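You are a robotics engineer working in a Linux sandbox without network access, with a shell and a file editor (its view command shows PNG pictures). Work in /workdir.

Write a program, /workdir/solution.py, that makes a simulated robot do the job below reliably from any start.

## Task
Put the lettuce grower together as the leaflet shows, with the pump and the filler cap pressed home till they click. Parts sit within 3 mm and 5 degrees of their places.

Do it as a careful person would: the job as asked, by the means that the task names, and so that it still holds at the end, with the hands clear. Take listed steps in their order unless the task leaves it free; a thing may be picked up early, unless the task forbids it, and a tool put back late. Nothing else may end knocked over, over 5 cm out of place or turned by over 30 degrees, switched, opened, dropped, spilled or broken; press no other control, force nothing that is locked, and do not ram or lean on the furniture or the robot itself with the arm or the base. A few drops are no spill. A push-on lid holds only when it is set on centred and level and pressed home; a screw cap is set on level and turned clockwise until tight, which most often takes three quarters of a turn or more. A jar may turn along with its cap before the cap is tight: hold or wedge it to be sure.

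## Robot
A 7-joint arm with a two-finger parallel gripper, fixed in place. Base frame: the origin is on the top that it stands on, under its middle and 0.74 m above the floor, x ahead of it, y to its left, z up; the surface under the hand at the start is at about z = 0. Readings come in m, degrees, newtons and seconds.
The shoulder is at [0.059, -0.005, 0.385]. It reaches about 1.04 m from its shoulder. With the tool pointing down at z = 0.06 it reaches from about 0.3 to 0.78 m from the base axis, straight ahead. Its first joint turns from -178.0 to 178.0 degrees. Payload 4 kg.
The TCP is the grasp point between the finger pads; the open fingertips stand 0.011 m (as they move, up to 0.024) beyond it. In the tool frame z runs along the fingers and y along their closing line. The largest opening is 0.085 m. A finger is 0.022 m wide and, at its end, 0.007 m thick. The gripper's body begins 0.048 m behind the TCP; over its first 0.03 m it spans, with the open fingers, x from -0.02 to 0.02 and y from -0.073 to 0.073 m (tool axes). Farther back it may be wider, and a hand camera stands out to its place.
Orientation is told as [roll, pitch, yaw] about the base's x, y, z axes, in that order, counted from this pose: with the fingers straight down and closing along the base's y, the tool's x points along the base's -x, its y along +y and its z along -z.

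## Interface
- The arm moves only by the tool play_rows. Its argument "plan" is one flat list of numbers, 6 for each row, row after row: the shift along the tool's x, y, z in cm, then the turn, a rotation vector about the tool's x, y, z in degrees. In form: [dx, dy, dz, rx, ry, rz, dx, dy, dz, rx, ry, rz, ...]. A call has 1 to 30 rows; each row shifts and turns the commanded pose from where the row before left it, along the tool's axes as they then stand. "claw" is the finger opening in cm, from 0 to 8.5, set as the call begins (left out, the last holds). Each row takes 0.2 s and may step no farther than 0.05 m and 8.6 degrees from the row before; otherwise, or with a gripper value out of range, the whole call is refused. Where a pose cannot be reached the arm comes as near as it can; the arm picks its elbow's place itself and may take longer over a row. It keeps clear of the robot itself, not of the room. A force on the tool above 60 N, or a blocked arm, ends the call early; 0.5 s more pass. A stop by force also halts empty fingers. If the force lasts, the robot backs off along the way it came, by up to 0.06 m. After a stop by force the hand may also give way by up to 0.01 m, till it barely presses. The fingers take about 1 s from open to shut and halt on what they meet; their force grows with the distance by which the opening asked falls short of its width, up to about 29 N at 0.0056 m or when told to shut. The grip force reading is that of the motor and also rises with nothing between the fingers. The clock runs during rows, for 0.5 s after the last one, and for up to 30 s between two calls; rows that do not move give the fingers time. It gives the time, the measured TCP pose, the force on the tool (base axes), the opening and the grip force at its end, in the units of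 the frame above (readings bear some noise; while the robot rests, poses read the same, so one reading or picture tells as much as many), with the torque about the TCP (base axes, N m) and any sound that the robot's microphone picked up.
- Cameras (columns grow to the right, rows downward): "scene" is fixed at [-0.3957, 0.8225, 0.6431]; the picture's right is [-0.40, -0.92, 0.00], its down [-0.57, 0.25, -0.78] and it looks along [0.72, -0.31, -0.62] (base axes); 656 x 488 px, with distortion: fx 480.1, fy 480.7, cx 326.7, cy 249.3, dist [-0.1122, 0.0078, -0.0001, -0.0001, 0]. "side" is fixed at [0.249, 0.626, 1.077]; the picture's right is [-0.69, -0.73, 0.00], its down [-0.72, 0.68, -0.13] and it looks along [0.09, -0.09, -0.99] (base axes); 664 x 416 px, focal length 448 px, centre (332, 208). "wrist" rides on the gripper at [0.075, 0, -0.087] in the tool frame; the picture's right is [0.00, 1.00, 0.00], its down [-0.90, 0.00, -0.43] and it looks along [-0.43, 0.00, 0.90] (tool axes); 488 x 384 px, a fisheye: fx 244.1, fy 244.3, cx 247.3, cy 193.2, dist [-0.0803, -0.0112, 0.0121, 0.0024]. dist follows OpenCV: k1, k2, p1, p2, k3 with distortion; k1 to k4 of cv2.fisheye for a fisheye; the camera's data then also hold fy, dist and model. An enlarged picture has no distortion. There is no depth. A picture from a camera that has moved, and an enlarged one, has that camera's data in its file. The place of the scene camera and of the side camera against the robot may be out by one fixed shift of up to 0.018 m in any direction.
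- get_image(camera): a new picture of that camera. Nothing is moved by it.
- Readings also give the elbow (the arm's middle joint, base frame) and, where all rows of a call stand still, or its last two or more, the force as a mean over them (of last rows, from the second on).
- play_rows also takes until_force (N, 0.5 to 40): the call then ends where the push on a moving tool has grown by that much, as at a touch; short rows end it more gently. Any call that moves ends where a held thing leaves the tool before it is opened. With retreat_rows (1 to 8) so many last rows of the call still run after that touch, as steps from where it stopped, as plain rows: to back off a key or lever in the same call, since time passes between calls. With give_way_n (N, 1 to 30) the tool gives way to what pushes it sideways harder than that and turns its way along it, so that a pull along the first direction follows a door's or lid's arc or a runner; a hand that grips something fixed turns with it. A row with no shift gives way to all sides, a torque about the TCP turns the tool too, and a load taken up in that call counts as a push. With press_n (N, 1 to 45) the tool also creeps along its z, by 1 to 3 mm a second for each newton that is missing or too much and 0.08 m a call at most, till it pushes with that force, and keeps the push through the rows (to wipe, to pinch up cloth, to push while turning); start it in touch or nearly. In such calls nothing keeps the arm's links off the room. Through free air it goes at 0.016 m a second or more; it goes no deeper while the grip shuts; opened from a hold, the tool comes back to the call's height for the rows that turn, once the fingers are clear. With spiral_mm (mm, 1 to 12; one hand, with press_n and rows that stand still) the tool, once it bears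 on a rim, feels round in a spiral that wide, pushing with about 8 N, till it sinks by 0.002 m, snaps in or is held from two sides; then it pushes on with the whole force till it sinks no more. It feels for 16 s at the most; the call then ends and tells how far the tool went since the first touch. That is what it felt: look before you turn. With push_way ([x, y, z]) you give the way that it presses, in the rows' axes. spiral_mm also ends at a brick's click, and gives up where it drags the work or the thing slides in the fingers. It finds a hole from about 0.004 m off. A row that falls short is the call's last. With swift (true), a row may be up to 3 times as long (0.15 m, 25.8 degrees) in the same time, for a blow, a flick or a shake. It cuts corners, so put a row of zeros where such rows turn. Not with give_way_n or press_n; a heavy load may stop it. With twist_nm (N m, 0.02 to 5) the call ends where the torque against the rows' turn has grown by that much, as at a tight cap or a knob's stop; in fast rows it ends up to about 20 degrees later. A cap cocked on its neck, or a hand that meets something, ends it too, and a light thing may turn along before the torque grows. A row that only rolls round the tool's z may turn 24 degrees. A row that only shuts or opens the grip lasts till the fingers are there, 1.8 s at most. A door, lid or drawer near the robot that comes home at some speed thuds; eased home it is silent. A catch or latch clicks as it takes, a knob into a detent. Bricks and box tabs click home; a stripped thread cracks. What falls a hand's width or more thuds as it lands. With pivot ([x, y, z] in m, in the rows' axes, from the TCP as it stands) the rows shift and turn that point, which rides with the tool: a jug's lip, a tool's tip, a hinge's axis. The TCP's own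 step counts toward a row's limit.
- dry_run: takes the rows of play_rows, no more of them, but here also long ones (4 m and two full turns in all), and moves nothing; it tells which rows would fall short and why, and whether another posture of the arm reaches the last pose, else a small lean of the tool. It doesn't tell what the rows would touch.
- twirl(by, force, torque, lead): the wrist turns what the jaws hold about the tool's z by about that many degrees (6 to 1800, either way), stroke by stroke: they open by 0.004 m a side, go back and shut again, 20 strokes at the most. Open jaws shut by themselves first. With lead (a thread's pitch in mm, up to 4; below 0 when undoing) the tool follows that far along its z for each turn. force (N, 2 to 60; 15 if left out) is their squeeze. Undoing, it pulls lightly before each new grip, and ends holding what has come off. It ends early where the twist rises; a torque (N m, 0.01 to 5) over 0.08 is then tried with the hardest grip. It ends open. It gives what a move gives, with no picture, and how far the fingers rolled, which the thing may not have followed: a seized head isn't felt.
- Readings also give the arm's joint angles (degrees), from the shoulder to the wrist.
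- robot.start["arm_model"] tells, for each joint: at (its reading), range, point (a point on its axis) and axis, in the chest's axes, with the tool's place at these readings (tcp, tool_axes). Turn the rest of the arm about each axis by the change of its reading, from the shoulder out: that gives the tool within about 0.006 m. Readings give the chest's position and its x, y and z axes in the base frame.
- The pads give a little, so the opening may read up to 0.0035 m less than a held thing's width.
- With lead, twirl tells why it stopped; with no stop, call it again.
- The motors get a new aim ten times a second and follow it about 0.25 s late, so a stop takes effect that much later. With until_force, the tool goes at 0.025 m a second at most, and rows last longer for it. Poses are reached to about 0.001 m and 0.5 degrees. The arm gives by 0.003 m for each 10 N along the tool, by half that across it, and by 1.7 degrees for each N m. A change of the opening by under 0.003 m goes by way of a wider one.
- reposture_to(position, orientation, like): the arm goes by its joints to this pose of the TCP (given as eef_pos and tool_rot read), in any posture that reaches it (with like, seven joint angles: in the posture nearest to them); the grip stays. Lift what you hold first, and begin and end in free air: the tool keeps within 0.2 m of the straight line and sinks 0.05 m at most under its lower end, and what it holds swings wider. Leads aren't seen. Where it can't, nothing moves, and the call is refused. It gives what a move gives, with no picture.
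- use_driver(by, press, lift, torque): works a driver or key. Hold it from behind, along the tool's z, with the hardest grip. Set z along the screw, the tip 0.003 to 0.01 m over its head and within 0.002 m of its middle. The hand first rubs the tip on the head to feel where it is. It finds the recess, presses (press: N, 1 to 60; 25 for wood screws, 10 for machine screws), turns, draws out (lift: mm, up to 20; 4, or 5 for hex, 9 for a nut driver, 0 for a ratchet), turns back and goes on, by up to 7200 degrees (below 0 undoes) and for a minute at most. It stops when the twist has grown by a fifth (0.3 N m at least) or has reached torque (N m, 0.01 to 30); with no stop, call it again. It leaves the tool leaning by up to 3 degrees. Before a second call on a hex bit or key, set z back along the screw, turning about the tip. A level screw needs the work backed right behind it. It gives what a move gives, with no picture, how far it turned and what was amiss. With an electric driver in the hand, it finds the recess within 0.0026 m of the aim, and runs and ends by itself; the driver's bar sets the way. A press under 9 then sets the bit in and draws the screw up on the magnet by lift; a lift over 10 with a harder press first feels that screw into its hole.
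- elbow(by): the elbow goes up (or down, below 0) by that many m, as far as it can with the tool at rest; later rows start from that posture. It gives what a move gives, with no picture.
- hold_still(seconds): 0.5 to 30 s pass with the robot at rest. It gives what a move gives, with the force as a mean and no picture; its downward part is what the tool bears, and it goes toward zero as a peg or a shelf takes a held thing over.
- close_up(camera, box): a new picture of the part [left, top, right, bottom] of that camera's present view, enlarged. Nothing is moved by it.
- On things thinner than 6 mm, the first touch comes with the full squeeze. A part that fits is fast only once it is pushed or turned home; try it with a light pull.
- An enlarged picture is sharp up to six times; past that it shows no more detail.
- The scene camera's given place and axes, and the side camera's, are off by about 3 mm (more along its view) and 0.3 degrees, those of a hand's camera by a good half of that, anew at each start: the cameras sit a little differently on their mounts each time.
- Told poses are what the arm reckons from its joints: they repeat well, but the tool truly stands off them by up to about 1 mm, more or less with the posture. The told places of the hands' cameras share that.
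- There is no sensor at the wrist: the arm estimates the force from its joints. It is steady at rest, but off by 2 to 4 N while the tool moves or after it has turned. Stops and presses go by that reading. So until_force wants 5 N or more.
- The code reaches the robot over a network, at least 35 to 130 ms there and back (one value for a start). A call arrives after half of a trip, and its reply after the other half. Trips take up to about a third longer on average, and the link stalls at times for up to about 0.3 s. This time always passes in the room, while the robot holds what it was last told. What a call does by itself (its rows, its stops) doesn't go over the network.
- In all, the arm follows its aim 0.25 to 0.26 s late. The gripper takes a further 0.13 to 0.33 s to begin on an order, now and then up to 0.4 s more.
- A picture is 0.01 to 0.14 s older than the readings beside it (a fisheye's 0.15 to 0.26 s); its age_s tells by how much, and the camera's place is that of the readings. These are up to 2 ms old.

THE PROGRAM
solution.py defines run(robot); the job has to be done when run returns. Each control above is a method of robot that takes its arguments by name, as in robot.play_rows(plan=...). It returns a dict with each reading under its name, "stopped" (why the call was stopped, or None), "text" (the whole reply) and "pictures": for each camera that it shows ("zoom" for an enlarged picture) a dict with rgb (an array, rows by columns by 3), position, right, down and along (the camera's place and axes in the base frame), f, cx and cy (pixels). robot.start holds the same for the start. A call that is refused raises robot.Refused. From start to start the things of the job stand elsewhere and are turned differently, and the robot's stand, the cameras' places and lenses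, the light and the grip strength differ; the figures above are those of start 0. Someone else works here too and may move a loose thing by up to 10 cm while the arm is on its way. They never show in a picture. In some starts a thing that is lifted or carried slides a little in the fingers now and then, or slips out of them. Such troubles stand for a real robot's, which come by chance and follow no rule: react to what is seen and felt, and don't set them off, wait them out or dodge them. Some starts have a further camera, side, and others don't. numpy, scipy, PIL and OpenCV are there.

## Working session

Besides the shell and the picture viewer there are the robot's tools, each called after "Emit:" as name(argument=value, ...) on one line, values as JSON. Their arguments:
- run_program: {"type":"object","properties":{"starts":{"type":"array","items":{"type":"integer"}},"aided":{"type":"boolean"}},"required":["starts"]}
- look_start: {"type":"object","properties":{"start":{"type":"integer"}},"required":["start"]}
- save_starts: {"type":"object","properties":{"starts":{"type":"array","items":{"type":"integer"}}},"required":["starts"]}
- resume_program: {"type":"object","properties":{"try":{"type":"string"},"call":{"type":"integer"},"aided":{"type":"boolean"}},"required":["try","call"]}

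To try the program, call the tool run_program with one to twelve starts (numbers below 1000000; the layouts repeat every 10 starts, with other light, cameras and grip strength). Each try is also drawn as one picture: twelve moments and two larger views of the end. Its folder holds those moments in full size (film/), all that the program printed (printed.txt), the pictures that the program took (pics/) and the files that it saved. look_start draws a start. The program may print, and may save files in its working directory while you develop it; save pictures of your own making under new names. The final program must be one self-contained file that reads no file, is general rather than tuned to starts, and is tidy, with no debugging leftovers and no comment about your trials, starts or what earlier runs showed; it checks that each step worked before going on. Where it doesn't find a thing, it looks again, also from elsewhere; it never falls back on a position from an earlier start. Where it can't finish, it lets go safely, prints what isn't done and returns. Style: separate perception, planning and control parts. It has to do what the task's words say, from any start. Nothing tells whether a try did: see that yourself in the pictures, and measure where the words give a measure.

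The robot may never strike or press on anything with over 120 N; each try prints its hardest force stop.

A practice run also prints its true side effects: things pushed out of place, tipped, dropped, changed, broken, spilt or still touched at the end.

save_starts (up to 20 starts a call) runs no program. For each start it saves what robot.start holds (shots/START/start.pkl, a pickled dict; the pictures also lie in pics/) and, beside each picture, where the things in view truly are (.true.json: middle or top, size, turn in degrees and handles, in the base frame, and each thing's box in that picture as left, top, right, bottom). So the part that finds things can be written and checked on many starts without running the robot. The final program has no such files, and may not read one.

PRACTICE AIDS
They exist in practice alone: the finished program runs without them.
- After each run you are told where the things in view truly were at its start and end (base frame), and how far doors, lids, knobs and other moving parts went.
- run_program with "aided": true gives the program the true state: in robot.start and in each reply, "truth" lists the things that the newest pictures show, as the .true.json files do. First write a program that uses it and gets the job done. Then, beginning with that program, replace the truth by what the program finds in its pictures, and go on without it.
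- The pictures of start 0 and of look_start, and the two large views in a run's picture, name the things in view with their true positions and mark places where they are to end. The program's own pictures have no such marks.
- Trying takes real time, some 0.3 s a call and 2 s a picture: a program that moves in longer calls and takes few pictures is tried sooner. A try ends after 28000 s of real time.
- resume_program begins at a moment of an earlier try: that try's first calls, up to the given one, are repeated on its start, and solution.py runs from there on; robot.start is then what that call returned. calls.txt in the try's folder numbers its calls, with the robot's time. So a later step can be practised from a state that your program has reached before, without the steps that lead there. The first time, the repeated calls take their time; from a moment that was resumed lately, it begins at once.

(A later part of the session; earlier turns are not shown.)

View /workdir/v.png

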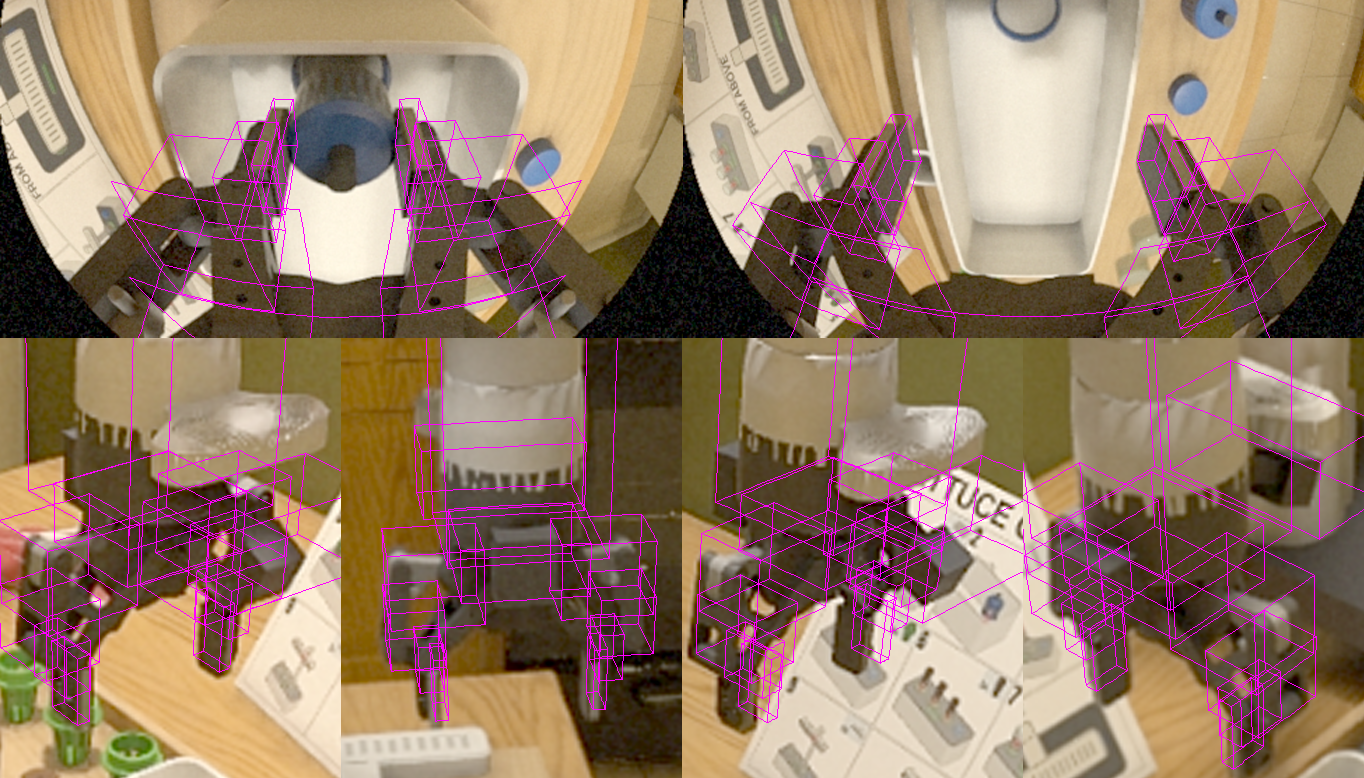

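```bash
cd /workdir; ls dev runs; cat dev/base.py; cat dev/kin.py; cat dev/cam.py
```

```text
dev:
base.py
cam.py
cam0.pkl
col.py
e1.py
e2.py
e3.py
e4.py
e5.py
e6.py
kin.py
m1.py
m2.py
meas.py
mv.py
reg.py
tb.py

runs:
002_start5
003_start0
003_start5
004_start0
005_start0
006_start0
007_start0
008_start0
009_start0
010_start0
011_start0
import numpy as np, cv2, pickle, time
from scipy.spatial.transform import Rotation as Rot
R0=np.diag([-1.,1,-1])
def rpy(r): return Rot.from_euler('xyz',r,degrees=True).as_matrix()@R0
def torpy(R): return Rot.from_matrix(R@R0).as_euler('xyz',degrees=True)
def Rz(a): return Rot.from_euler('z',a,degrees=True).as_matrix()
def orient(yaw,tilt=0): return Rz(yaw)@Rot.from_euler('y',-tilt,degrees=True).as_matrix()@R0
def proj(p,X):
    d=np.asarray(X,float)-p['position']
    x=d@p['right'];y=d@p['down'];z=d@p['along']
    k=p.get('dist')
    if p.get('model')=='fisheye':
        r=np.hypot(x,y)+1e-12; t=np.arctan2(r,z); t2=t*t
        s=t*(1+t2*(k[0]+t2*(k[1]+t2*(k[2]+t2*k[3]))))/r
        a,b=x*s,y*s
    else:
        a,b=x/z,y/z
        if k is not None:
            r2=a*a+b*b; s=1+r2*(k[0]+r2*k[1]); a,b=a*s,b*s
    return np.stack([p['cx']+p['f']*a,p['cy']+p.get('fy',p['f'])*b],-1)
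class Arm:
    def __init__(s,robot):
        s.r=robot; s.last=robot.start; s.p=np.array(s.last['eef_pos']); s.R=rpy(s.last['tool_rot']); s.log={}
    def show(s,tag=''):
        l=s.last
        print(tag,'t',l['time_s'],l['eef_pos'],l['tool_rot'],'err',np.round((np.array(l['eef_pos'])-s.p)*1000,1),'F',l['contact_force'],'w',l['width'],l['finger_force'],l['stopped'] or '',l.get('sound',''))
    def sync(s):
        s.p=np.array(s.last['eef_pos']); s.R=rpy(s.last['tool_rot'])
    def go(s,p,R=None,step=0.04,rstep=7,pad=0,**kw):
        p=np.array(p,float); R=s.R if R is None else R
        rv=Rot.from_matrix(s.R.T@R).as_rotvec()
        n=int(max(1,np.ceil(np.linalg.norm(p-s.p)/step),np.ceil(np.degrees(np.linalg.norm(rv))/rstep)))
        rows=[];Rc=s.R;dR=Rot.from_rotvec(rv/n).as_matrix()
        for i in range(n):
            rows.append(list(Rc.T@(p-s.p)/n*100)+list(np.degrees(rv/n))); Rc=Rc@dR
        rows+=[[0]*6]*pad
        s.p=p;s.R=R
        for i in range(0,len(rows),30):
            s.last=s.r.play_rows(plan=[float(v) for r in rows[i:i+30] for v in r],**kw)
            if s.last['stopped']: s.sync(); break
        return s.last
    def claw(s,w,n=3):
        s.last=s.r.play_rows(plan=[0.]*6*n,claw=w*100); return s.last
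    def pic(s,name,cam='wrist'):
        r=s.r.get_image(camera=cam); p=r['pictures'][cam]; p['tool']=(s.last['eef_pos'],s.last['tool_rot'],s.last['width']); s.log[name]=p
        if cam=='wrist': s.w=p
        return p
    def zoom(s,name,X,h,cam='wrist'):
        p=s.w if cam=='wrist' else s.r.start['pictures'][cam]
        u,v=proj(p,X); d=np.linalg.norm(np.array(X)-p['position']); H,W=p['rgb'].shape[:2]
        h=h*p['f']/d
        box=[int(max(0,u-h*W/H)),int(max(0,v-h)),int(min(W,u+h*W/H)),int(min(H,v+h))]
        z=s.r.close_up(camera=cam,box=box)['pictures']['zoom']; z['tool']=(s.last['eef_pos'],s.last['tool_rot'],s.last['width']); s.log[name]=z; return z
    def save(s): pickle.dump(s.log,open('log.pkl','wb'))
class Kin:
    def __init__(s,start):
        m=start['arm_model']; C=np.array(start['chest axes']).T; c=np.array(start['chest position'])
        s.at=np.radians(m['at']); s.lim=np.radians(m['range'])
        s.pt=np.array(m['point'])@C.T+c; s.ax=np.array(m['axis'])@C.T; s.ax/=np.linalg.norm(s.ax,axis=1)[:,None]
        s.tcp=C@m['tcp']+c; s.R=Rot.from_matrix(C@np.array(m['tool_axes']).T).as_matrix()
        s.K=[np.cross(np.eye(3),a) for a in s.ax]
    def fk(s,q):
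        R=np.eye(3);t=np.zeros(3);P=[];A=[]
        for i in range(7):
            P.append(R@s.pt[i]+t);A.append(R@s.ax[i])
            d=q[i]-s.at[i];K=s.K[i];Ri=np.eye(3)+np.sin(d)*K+(1-np.cos(d))*K@K
            t=t+R@(s.pt[i]-Ri@s.pt[i]);R=R@Ri
        return R@s.tcp+t,R@s.R,np.array(P),np.array(A)
    def ik(s,p,R,q0,j3=None):
        q=np.array(q0,float)
        if j3 is not None: q[2]=j3
        for it in range(80):
            t,Rc,P,A=s.fk(q)
            e=np.r_[p-t,0.3*Rot.from_matrix(R@Rc.T).as_rotvec()]
            if np.linalg.norm(e)<1e-4: break
            J=np.vstack([np.cross(A,t-P).T,0.3*A.T])
            if j3 is not None: J[:,2]=0
            d=J.T@np.linalg.solve(J@J.T+1e-4*np.eye(6),e)
            q+=d*min(1,0.3/np.abs(d).max())
        q=(q+np.pi)%(2*np.pi)-np.pi
        return q,np.linalg.norm(e)
def post(a,K,p,R,j3=-25):
    az=np.arctan2(p[1],p[0]-0.06)
    q,e=K.ik(np.array(p),R,[az,0.6,0,1.6,0,0.9,0],np.radians(j3))
    print('ik',np.degrees(q).round(),round(e,4))
    a.last=a.r.reposture_to(position=[float(v) for v in p],orientation=[float(v) for v in torpy(R)],like=[float(v) for v in np.degrees(q)])
    a.p=np.array(p,float);a.R=R
    a.show('post'); print(a.last['joint angles'])
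import numpy as np, cv2, pickle
def project(p,X):
    d=np.asarray(X,float)-p['position']
    x=d@p['right'];y=d@p['down'];z=d@p['along']
    k=p.get('dist')
    if p.get('model')=='fisheye':
        r=np.hypot(x,y)+1e-12; t=np.arctan2(r,z); t2=t*t
        s=t*(1+t2*(k[0]+t2*(k[1]+t2*(k[2]+t2*k[3]))))/r
        a,b=x*s,y*s
    else:
        a,b=x/z,y/z
        if k is not None:
            r2=a*a+b*b; s=1+r2*(k[0]+r2*(k[1]+r2*k[4]))
            a,b=a*s+2*k[2]*a*b+k[3]*(r2+2*a*a), b*s+k[2]*(r2+2*b*b)+2*k[3]*a*b
    return np.stack([p['cx']-.5+p['f']*a,p['cy']-.5+p.get('fy',p['f'])*b],-1)
def ortho(p,x0,x1,y0,y1,z,res):
    xs=np.arange(x0,x1,res); ys=np.arange(y1,y0,-res)
    X,Y=np.meshgrid(xs,ys)
    uv=project(p,np.stack([X,Y,np.full_like(X,z)],-1)).astype(np.float32)
    return cv2.remap(np.ascontiguousarray(p['rgb'][...,::-1]),uv[...,0],uv[...,1],cv2.INTER_CUBIC)
def grid(im,x0,x1,y0,y1,res,step):
    im=im.copy()
    for x in np.arange(np.ceil(x0/step)*step,x1,step):
        u=int(round((x-x0)/res)); cv2.line(im,(u,0),(u,im.shape[0]),(0,255,255),1); cv2.putText(im,f'{x:.2f}',(u+2,12),0,0.4,(255,255,255))
    for y in np.arange(np.ceil(y0/step)*step,y1,step):
        v=int(round((y1-y)/res)); cv2.line(im,(0,v),(im.shape[1],v),(0,255,255),1); cv2.putText(im,f'{y:.2f}',(2,v-2),0,0.4,(255,255,255))
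    return im
def start(i): return pickle.load(open(f'/workdir/shots/{i}/start.pkl','rb'))
```

```bash
cd /workdir; cat dev/meas.py; cat dev/m1.py; cat dev/tb.py; cat dev/mv.py; cat solution.py | tail -150
```

```text
from cam import *
from scipy.spatial.transform import Rotation as Rot
R0=np.diag([-1.,1,-1])
def rpy(r): return Rot.from_euler('xyz',r,degrees=True).as_matrix()@R0
def circ(r,z,x=0,y=0,n=72):
    a=np.arange(n)*2*np.pi/n
    return np.stack([x+r*np.cos(a),y+r*np.sin(a),np.full(n,z)],1)
def rrect(a,b,r,z,x=0,y=0):
    o=[]
    for k,(sx,sy) in enumerate([(1,1),(-1,1),(-1,-1),(1,-1)]):
        t=(k+np.linspace(0,1,8))*np.pi/2
        o.append(np.stack([x+sx*(a-r)+r*np.cos(t),y+sy*(b-r)+r*np.sin(t),np.full(8,z)],1))
    return np.vstack(o)
def corr(p,v):
    if 'tool' not in p: return p
    R=rpy(p['tool'][1]); q=dict(p)
    q['position']=p['position']+R@np.array([v['cx'],v['cy'],v['cz']])/1000
    D=Rot.from_rotvec(R@np.array([v['ra'],v['rb'],v['rc']])/1000).as_matrix()
    for k in('right','down','along'): q[k]=D@p[k]
    return q
def world(model,v):
    c,s=np.cos(np.radians(v.get('yaw',0))),np.sin(np.radians(v.get('yaw',0)))
    R=np.array([[c,-s,0],[s,c,0],[0,0,1]])
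    return [(o@R.T+[v['x'],v['y'],v.get('z',0)])/1000 for o in model(v)]
def fit(model,v,free,views,reaches=(6,4,3,2,2,2),out='../v.png',prior={},show=None,cue=None):
    v=dict(v); v0=dict(v); free=free.split()
    ims=[cv2.GaussianBlur(p['rgb'].astype(np.float32),(0,0),0.8) for p in views]
    for reach in reaches:
        obs=[]
        W=world(model,v)
        for p,im in zip(views,ims):
            q=corr(p,v); rc=reach*(1 if p['f']<400 else 1.6)
            for k,o in enumerate(W):
                d=o-q['position']; n=np.stack([d@q['right'],d@q['down']],1)/(d@q['along'])[:,None]
                h=cv2.convexHull(n.astype(np.float32),returnPoints=False)[:,0]
                uv=project(q,o); A=[];B=[];F=[]
                for a,b in zip(h,np.roll(h,-1)):
                    m=max(1,int(np.linalg.norm(uv[a]-uv[b])/4))
                    for j in range(m): A.append(a);B.append(b);F.append((j+.5)/m)
                A,B,F=map(np.array,(A,B,F))
                X=o[A]*(1-F[:,None])+o[B]*F[:,None]
                u=project(q,X); T=project(q,X+(o[B]-o[A])*0.01)-u; T/=np.linalg.norm(T,axis=1)[:,None]; N=np.stack([T[:,1],-T[:,0]],1)
                t=np.arange(-rc-.5,rc+.51,.25)
                P=(u[:,None]+t[None,:,None]*N[:,None]).astype(np.float32)
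                val=sum(cv2.remap(im,P[...,0]+np.float32(s*T[:,:1]),P[...,1]+np.float32(s*T[:,1:]),cv2.INTER_CUBIC) for s in(-1.5,0,1.5))/3
                g=np.gradient(val,axis=1)*4
                if cue and cue.get(k) is not None: g=np.maximum(0,-g@np.array(cue[k],float))
                else:
                    m=g.mean(2,keepdims=True); g=np.sqrt(m[...,0]**2+4*((g-m)**2).sum(2))
                g=cv2.GaussianBlur(g,(0,0),1.5,sigmaY=0.01)
                i=g.argmax(1); ok=(i>0)&(i<len(t)-1)&(g.max(1)>1.5)&(u>5).all(1)&(u<np.array(im.shape[1::-1])-5).all(1)
                obs.append((p,k,A[ok],B[ok],F[ok],u[ok]+t[i[ok],None]*N[ok],N[ok]))
        def res(v):
            W=world(model,v); r=[]
            for p,k,A,B,F,u,N in obs:
                o=W[k]; r.append(((project(corr(p,v),o[A]*(1-F[:,None])+o[B]*F[:,None])-u)*N).sum(1))
            return np.concatenate(r)
        for it in range(4):
            r=res(v); J=np.stack([(res({**v,f:v[f]+.01})-r)/.01 for f in free],1)
            w=1/(1+(r/max(0.5,reach/4))**2)**2
            L=np.array([1/prior.get(f,20)**2 for f in free])
            H=J.T@(J*w[:,None])+np.diag(L)
            d=np.linalg.solve(H,-J.T@(w*r)-L*np.array([v[f]-v0[f] for f in free]))
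            for f,x in zip(free,d): v[f]+=x
    sd=np.sqrt(np.diag(np.linalg.inv(H)))
    print(' '.join(f'{f}={v[f]:.2f}({s:.2f})' for f,s in zip(free,sd)),'med',np.median(abs(r)).round(2),len(r))
    T=[]
    for p in (show or views[:3]):
        im=np.ascontiguousarray(p['rgb'][...,::-1]); im=np.clip((im/255.)**0.7*255,0,255).astype(np.uint8); q=corr(p,v)
        for o in world(model,v):
            d=o-q['position']; n=np.stack([d@q['right'],d@q['down']],1)/(d@q['along'])[:,None]
            h=cv2.convexHull(n.astype(np.float32),returnPoints=False)[:,0]
            for a,b in zip(h,np.roll(h,-1)):
                m=max(1,int(np.linalg.norm(np.diff(project(q,o[[a,b]]),axis=0))/4))
                for u in project(q,np.linspace(o[a],o[b],m,endpoint=False)):
                    u=u.round().astype(int)
                    if 0<=u[0]<im.shape[1] and 0<=u[1]<im.shape[0]: im[u[1],u[0]]=(255,0,255)
        T.append(cv2.copyMakeBorder(im,0,max(0,488-im.shape[0]),0,0,0)[:488,:488])
    return v,T
def mont(T,c=3,out='../v.png'):
    T=T+[np.zeros_like(T[0])]*(-len(T)%c)
    cv2.imwrite(out,np.vstack([np.hstack(T[i:i+c]) for i in range(0,len(T),c)]))
from meas import *
a=pickle.load(open('../runs/005_start0/log.pkl','rb'))
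sel=lambda pre,suf='':[p for k,p in a.items() if k.startswith(pre) and (k.endswith(suf) if suf else '_' not in k)]
cam=dict(cx=0,cy=0,cz=0,ra=0,rb=0,rc=0)
tank=lambda v:[rrect(v['a']+v['e'],v['b']+v['e'],v['r'],v['h']),rrect(v['a']-v['w']-v['e'],v['b']-v['w']-v['e'],v['r']-v['w'],v['h'])]
v,T=fit(tank,dict(cam,x=322,y=408,yaw=180,a=140,b=62,r=18,h=90,w=3,e=0),'x y yaw e r w cx cy cz ra rb rc',sel('tank'),prior=dict(rc=3,ra=3,rb=3),cue={0:[0,0,1],1:[0,0,-1]})
cam={k:v[k] for k in cam}; tk=v
pickle.dump(cam,open('cam0.pkl','wb'))
ring=lambda v:[circ(v['R'],v['h'])]
v,t=fit(ring,dict(cam,x=224,y=408,R=24,h=29),'x y R h',sel('ring','_z'),cue={0:[-1,0,1]},reaches=(12,6,4,3,2,2)); T=[]
so=lambda v:[rrect(v['a'],v['b'],v['r'],v['h'])]
for h in (68,72,76):
  v,t=fit(so,dict(cam,x=322,y=333,yaw=0,a=17.5,b=13.5,r=4,h=h),'x y a b r h',sel('socket','_z')[1:],reaches=(8,8,4,3,2,2)); T+=t[:1]
def deck(v): return [rrect(v['a'],v['b'],v['r'],v['h'])]+[circ(v['R'],v['h2'],v[k]) for k in('h0','h1','h3')]
v,t=fit(deck,dict(cam,x=88,y=448,yaw=-90,a=140,b=62,r=18,h=22,h2=22,R=18,h0=-98,h1=-28,h3=42),'x y yaw a b r h h2 R h0 h1 h3',sel('deck')+sel('deck','_o')+sel('deck','_h'),cue={0:[-1,0,0],1:[1,0,0],2:[1,0,0],3:[1,0,0]})
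for y in (440,443):
  v,t=fit(lambda v:[np.vstack([rrect(v['a'],v['b'],2,v['h']-1.5),rrect(v['a']-1.5,v['b']-1.5,1,v['h']),rrect(v['a'],v['b'],2,v['h0'])])],dict(cam,x=44.5,y=y,yaw=-90,a=30,b=4,h=42,h0=24),'x y a b h',sel('deck','_h'),cue={0:[-1,2,-1]},reaches=(14,14,8,4,3,2,2))
T+=t
for h in (33,35,37):
  v,t=fit(lambda v:[circ(v['R'],v['h']),circ(v['r'],v['h'])],dict(cam,x=88,y=344,R=13.3,r=10.5,h=h),'x y R r h',sel('deck','_f'),reaches=(6,4,4,3,2,2),cue={0:[1,1,1],1:[-1,-1,-1]}); T+=t[:1]
mont([cv2.resize(t,(400,400),interpolation=cv2.INTER_AREA) for t in T])
from meas import *
def tip(w): return 0.024-0.0572+np.sqrt(0.0572**2-(w/2-0.0046)**2)
def boxes(w):
    h=w/2*1000;t=tip(w)*1000
    B=[]
    for s in(-1,1):
        B+=[(-11,11,s*h,s*(h+7.5),t-38,t),(-14,14,s*(h+2),s*(h+16),t-48,t-20),(-20,20,s*(h+1),s*(h+32),t-72,t-38),(-20,20,s*(h/2),s*(h/2+52),-95,t-62)]
    B+=[(-30,30,-35,35,-100,-70),(-40,40,-43,43,-320,-95),(55,100,-47,47,-125,-85)]
    return np.array(B)/1000
def draw(p,tool,w,sc=1):
    im=np.ascontiguousarray(p['rgb'][...,::-1]); im=np.clip((im/255.)**0.5*255,0,255).astype(np.uint8)
    im=cv2.resize(im,None,fx=sc,fy=sc,interpolation=cv2.INTER_CUBIC)
    R=rpy(tool[1])
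    for b in boxes(w):
        C=np.array([[x,y,z] for x in b[:2] for y in b[2:4] for z in b[4:]])@R.T+tool[0]
        for i in range(8):
            for k in(1,2,4):
                if i&k==0:
                    X=np.linspace(C[i],C[i|k],12)
                    if ((X-p['position'])@p['along']).min()>0.02: cv2.polylines(im,[((project(p,X)+.5)*sc).astype(np.int32)],False,(255,0,255),1)
    return im
a=pickle.load(open('../runs/007_start0/log.pkl','rb'));b=pickle.load(open('../runs/005_start0/log.pkl','rb'))
T=[draw(p,p['tool'],p['tool'][2],1.4)[200:] for p in(a['pump_held'],b['ring0'])]
U=[]
for i in(7,1,9,5):
    s=start(i);p=s['pictures']['scene'];sc=3
    im=draw(p,(np.array(s['eef_pos']),s['tool_rot']),0.085,sc);u,v=(project(p,np.array(s['eef_pos'])+[-0.02,0,0.06])*sc).astype(int)
    im=cv2.copyMakeBorder(im,300,300,300,300,0)[v+60:v+500,u+130:u+471];U.append(im)
U=np.hstack(U);T=np.hstack(T)[:,:U.shape[1]]
cv2.imwrite('../v.png',np.vstack([T,U]))
import sys,pickle,cv2,numpy as np
a=pickle.load(open(f'/workdir/runs/{sys.argv[1]}/log.pkl','rb')); N=sys.argv[3:]; c=int(sys.argv[2]); s=min(488,1400//c)
def g(n):
    im=a[n]['rgb'][...,::-1]; im=np.clip((im/255.)**0.75*255,0,255).astype(np.uint8)
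    k=s/max(im.shape[:2]); im=cv2.resize(im,None,fx=k,fy=k,interpolation=cv2.INTER_AREA)
    im=cv2.copyMakeBorder(im,0,s-im.shape[0],0,s-im.shape[1],0); cv2.putText(im,n,(3,14),0,0.5,(255,255,0)); return im
T=[g(n) for n in N]; T+=[np.zeros_like(T[0])]*(-len(T)%c)
cv2.imwrite('/workdir/v.png',np.vstack([np.hstack(T[i:i+c]) for i in range(0,len(T),c)]))
import numpy as np, cv2, pickle, time
from scipy.spatial.transform import Rotation as Rot
R0=np.diag([-1.,1,-1])
def rpy(r): return Rot.from_euler('xyz',r,degrees=True).as_matrix()@R0
def torpy(R): return Rot.from_matrix(R@R0).as_euler('xyz',degrees=True)
def Rz(a): return Rot.from_euler('z',a,degrees=True).as_matrix()
def orient(yaw,tilt=0): return Rz(yaw)@Rot.from_euler('y',-tilt,degrees=True).as_matrix()@R0
def proj(p,X):
    d=np.asarray(X,float)-p['position']
    x=d@p['right'];y=d@p['down'];z=d@p['along']
    k=p.get('dist')
    if p.get('model')=='fisheye':
        r=np.hypot(x,y)+1e-12; t=np.arctan2(r,z); t2=t*t
        s=t*(1+t2*(k[0]+t2*(k[1]+t2*(k[2]+t2*k[3]))))/r
        a,b=x*s,y*s
    else:
        a,b=x/z,y/z
        if k is not None:
            r2=a*a+b*b; s=1+r2*(k[0]+r2*k[1]); a,b=a*s,b*s
    return np.stack([p['cx']+p['f']*a,p['cy']+p.get('fy',p['f'])*b],-1)
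class Arm:
    def __init__(s,robot):
        s.r=robot; s.last=robot.start; s.p=np.array(s.last['eef_pos']); s.R=rpy(s.last['tool_rot']); s.log={}
    def show(s,tag=''):
        l=s.last
        print(tag,'t',l['time_s'],l['eef_pos'],l['tool_rot'],'err',np.round((np.array(l['eef_pos'])-s.p)*1000,1),'F',l['contact_force'],'w',l['width'],l['finger_force'],l['stopped'] or '',l.get('sound',''))
    def sync(s):
        s.p=np.array(s.last['eef_pos']); s.R=rpy(s.last['tool_rot'])
    def go(s,p,R=None,step=0.04,rstep=7,pad=0,**kw):
        p=np.array(p,float); R=s.R if R is None else R
        rv=Rot.from_matrix(s.R.T@R).as_rotvec()
        n=int(max(1,np.ceil(np.linalg.norm(p-s.p)/step),np.ceil(np.degrees(np.linalg.norm(rv))/rstep)))
        rows=[];Rc=s.R;dR=Rot.from_rotvec(rv/n).as_matrix()
        for i in range(n):
            rows.append(list(Rc.T@(p-s.p)/n*100)+list(np.degrees(rv/n))); Rc=Rc@dR
        rows+=[[0]*6]*pad
        s.p=p;s.R=R
        for i in range(0,len(rows),30):
            s.last=s.r.play_rows(plan=[float(v) for r in rows[i:i+30] for v in r],**kw)
            if s.last['stopped']: s.sync(); break
        return s.last
    def claw(s,w,n=3):
        s.last=s.r.play_rows(plan=[0.]*6*n,claw=w*100); return s.last
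    def pic(s,name,cam='wrist'):
        r=s.r.get_image(camera=cam); p=r['pictures'][cam]; p['tool']=(s.last['eef_pos'],s.last['tool_rot'],s.last['width']); s.log[name]=p
        if cam=='wrist': s.w=p
        return p
    def zoom(s,name,X,h,cam='wrist'):
        p=s.w if cam=='wrist' else s.r.start['pictures'][cam]
        u,v=proj(p,X); d=np.linalg.norm(np.array(X)-p['position']); H,W=p['rgb'].shape[:2]
        h=h*p['f']/d
        box=[int(max(0,u-h*W/H)),int(max(0,v-h)),int(min(W,u+h*W/H)),int(min(H,v+h))]
        z=s.r.close_up(camera=cam,box=box)['pictures']['zoom']; z['tool']=(s.last['eef_pos'],s.last['tool_rot'],s.last['width']); s.log[name]=z; return z
    def save(s): pickle.dump(s.log,open('log.pkl','wb'))
class Kin:
    def __init__(s,start):
        m=start['arm_model']; C=np.array(start['chest axes']).T; c=np.array(start['chest position'])
        s.at=np.radians(m['at']); s.lim=np.radians(m['range'])
        s.pt=np.array(m['point'])@C.T+c; s.ax=np.array(m['axis'])@C.T; s.ax/=np.linalg.norm(s.ax,axis=1)[:,None]
        s.tcp=C@m['tcp']+c; s.R=Rot.from_matrix(C@np.array(m['tool_axes']).T).as_matrix()
        s.K=[np.cross(np.eye(3),a) for a in s.ax]
    def fk(s,q):
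        R=np.eye(3);t=np.zeros(3);P=[];A=[]
        for i in range(7):
            P.append(R@s.pt[i]+t);A.append(R@s.ax[i])
            d=q[i]-s.at[i];K=s.K[i];Ri=np.eye(3)+np.sin(d)*K+(1-np.cos(d))*K@K
            t=t+R@(s.pt[i]-Ri@s.pt[i]);R=R@Ri
        return R@s.tcp+t,R@s.R,np.array(P),np.array(A)
    def ik(s,p,R,q0,j3=None):
        q=np.array(q0,float)
        if j3 is not None: q[2]=j3
        for it in range(80):
            t,Rc,P,A=s.fk(q)
            e=np.r_[p-t,0.3*Rot.from_matrix(R@Rc.T).as_rotvec()]
            if np.linalg.norm(e)<1e-4: break
            J=np.vstack([np.cross(A,t-P).T,0.3*A.T])
            if j3 is not None: J[:,2]=0
            d=J.T@np.linalg.solve(J@J.T+1e-4*np.eye(6),e)
            q+=d*min(1,0.3/np.abs(d).max())
        q=(q+np.pi)%(2*np.pi)-np.pi
        return q,np.linalg.norm(e)
def post(a,K,p,R,j3=-25):
    az=np.arctan2(p[1],p[0]-0.06)
    q,e=K.ik(np.array(p),R,[az,0.6,0,1.6,0,0.9,0],np.radians(j3))
    print('ik',np.degrees(q).round(),round(e,4))
    a.last=a.r.reposture_to(position=[float(v) for v in p],orientation=[float(v) for v in torpy(R)],like=[float(v) for v in np.degrees(q)])
    a.p=np.array(p,float);a.R=R
    a.show('post'); print(a.last['joint angles'])
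def run(robot):
    a=Arm(robot);pass
    def truth(name,near=None):
        L=[t for t in robot.get_image(camera='side')['truth']+robot.get_image(camera='wrist')['truth'] if name in t['name']]
        if near is not None: L.sort(key=lambda t:np.linalg.norm(np.array(t['centre'][:2])-near[:2]))
        return L[0]
    T={}
    tank=np.array([0.322,0.409,0])
    def P(X,z): return np.array([X[0],X[1],z])
    def tk(x,y,z): return np.array([tank[0]-x,tank[1]-y,z])
    def fine(p,R,**kw):
        a.go(p,R,pad=2,**kw); a.sync(); a.go(p,R,pad=1)
    def show(t):
        l=a.last
        print(t,l['eef_pos'],'F',l['contact_force'],'w',l['width'],(l['stopped'] or '')[:20],{k:v for k,v in l.items() if 'sound' in k or 'heard' in k})
    def say(name,near=None):
        t=truth(name,near); print('  TRUE',t['name'],t['centre'],t['foot_top_z'],t['yaw'],t['tilt'])
    def pick(name,c,off,z,R,w,lift,cz):
        p=P(c+off,z)
        a.go(P(a.p,max(a.p[2],lift))); a.go(P(p,lift),R,claw=min(8.5,w*100+2.4))
        for i in range(2):
            fine(p+[0,0,0.05],R); c2=np.array(truth(name,c)['centre'])
            if np.linalg.norm(c2-c)<0.002: break
            print('moved',name,c2-c); c=c2; p=P(c+off,z)
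        a.pic(name+'_pre'); a.zoom(name+'_prez',p+[0,0,-cz],0.04)
        a.go(p,R,step=0.015,pad=1); a.claw(0,1); show(name+' grip'); a.pic(name+'_grip'); a.zoom(name+'_gripz',p+[0,0,-cz],0.04)
    def place(name,p,R,w,lift,cz,above=0.03,extra=0.004,f=6):
        a.go(P(a.p,lift)); a.go(P(p,lift),R); fine(p+[0,0,above],R)
        a.pic(name+'_held'); a.zoom(name+'_heldz',a.p+[0,0,-cz],0.045); say(name,p)
        a.go(p-[0,0,extra],R,step=0.002,until_force=f); show(name+' touch')
        a.claw(w+0.008,2); a.go(a.p+[0,0,0.06],step=0.02,pad=1); a.sync(); a.pic(name+'_done'); a.zoom(name+'_donez',p+[0,0,-cz],0.045)
        say(name,p)
    def press(name,p,R):
        a.claw(0,1); fine(p+[0,0,0.024+0.006],R)
        a.go(p+[0,0,0.020],R,step=0.002,until_force=6); show('top')
        for f in (10,15,20,25,30,35,40,45):
            a.last=robot.play_rows(plan=[0.]*6*5,press_n=f); a.sync(); show(f'{name} press {f}')
            if 'click' in a.last['text']: print(a.last['text']); break
        a.go(a.p+[0,0,0.06],pad=2); a.sync(); say(name)
    A=np.array; R=a.R
    a.go(a.p+[0,0,0.02]); a.claw(0,1); say('hood'); say('post')
    a.log['s0']=robot.get_image(camera='scene')['pictures']['scene']
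    robot.start['pictures']['scene']=a.log['s0']
    a.zoom('scene0',[0.322,0.35,0.24],0.05,'scene')
    p=A([0.322,0.335,0.258])
    fine(p+[0,0,0.035],R); a.go(p+[0,0,0.018],R,step=0.002,until_force=6); show('top')
    for f in (10,20,30,40):
        a.last=robot.play_rows(plan=[0.]*6*5,press_n=f); a.sync(); show(f'press {f}'); say('hood'); say('post')
    a.go(a.p+[0,0,0.06],pad=2); a.sync(); say('hood'); say('post')
    a.zoom('scene1',[0.322,0.35,0.24],0.05,'scene')
    a.save()
```

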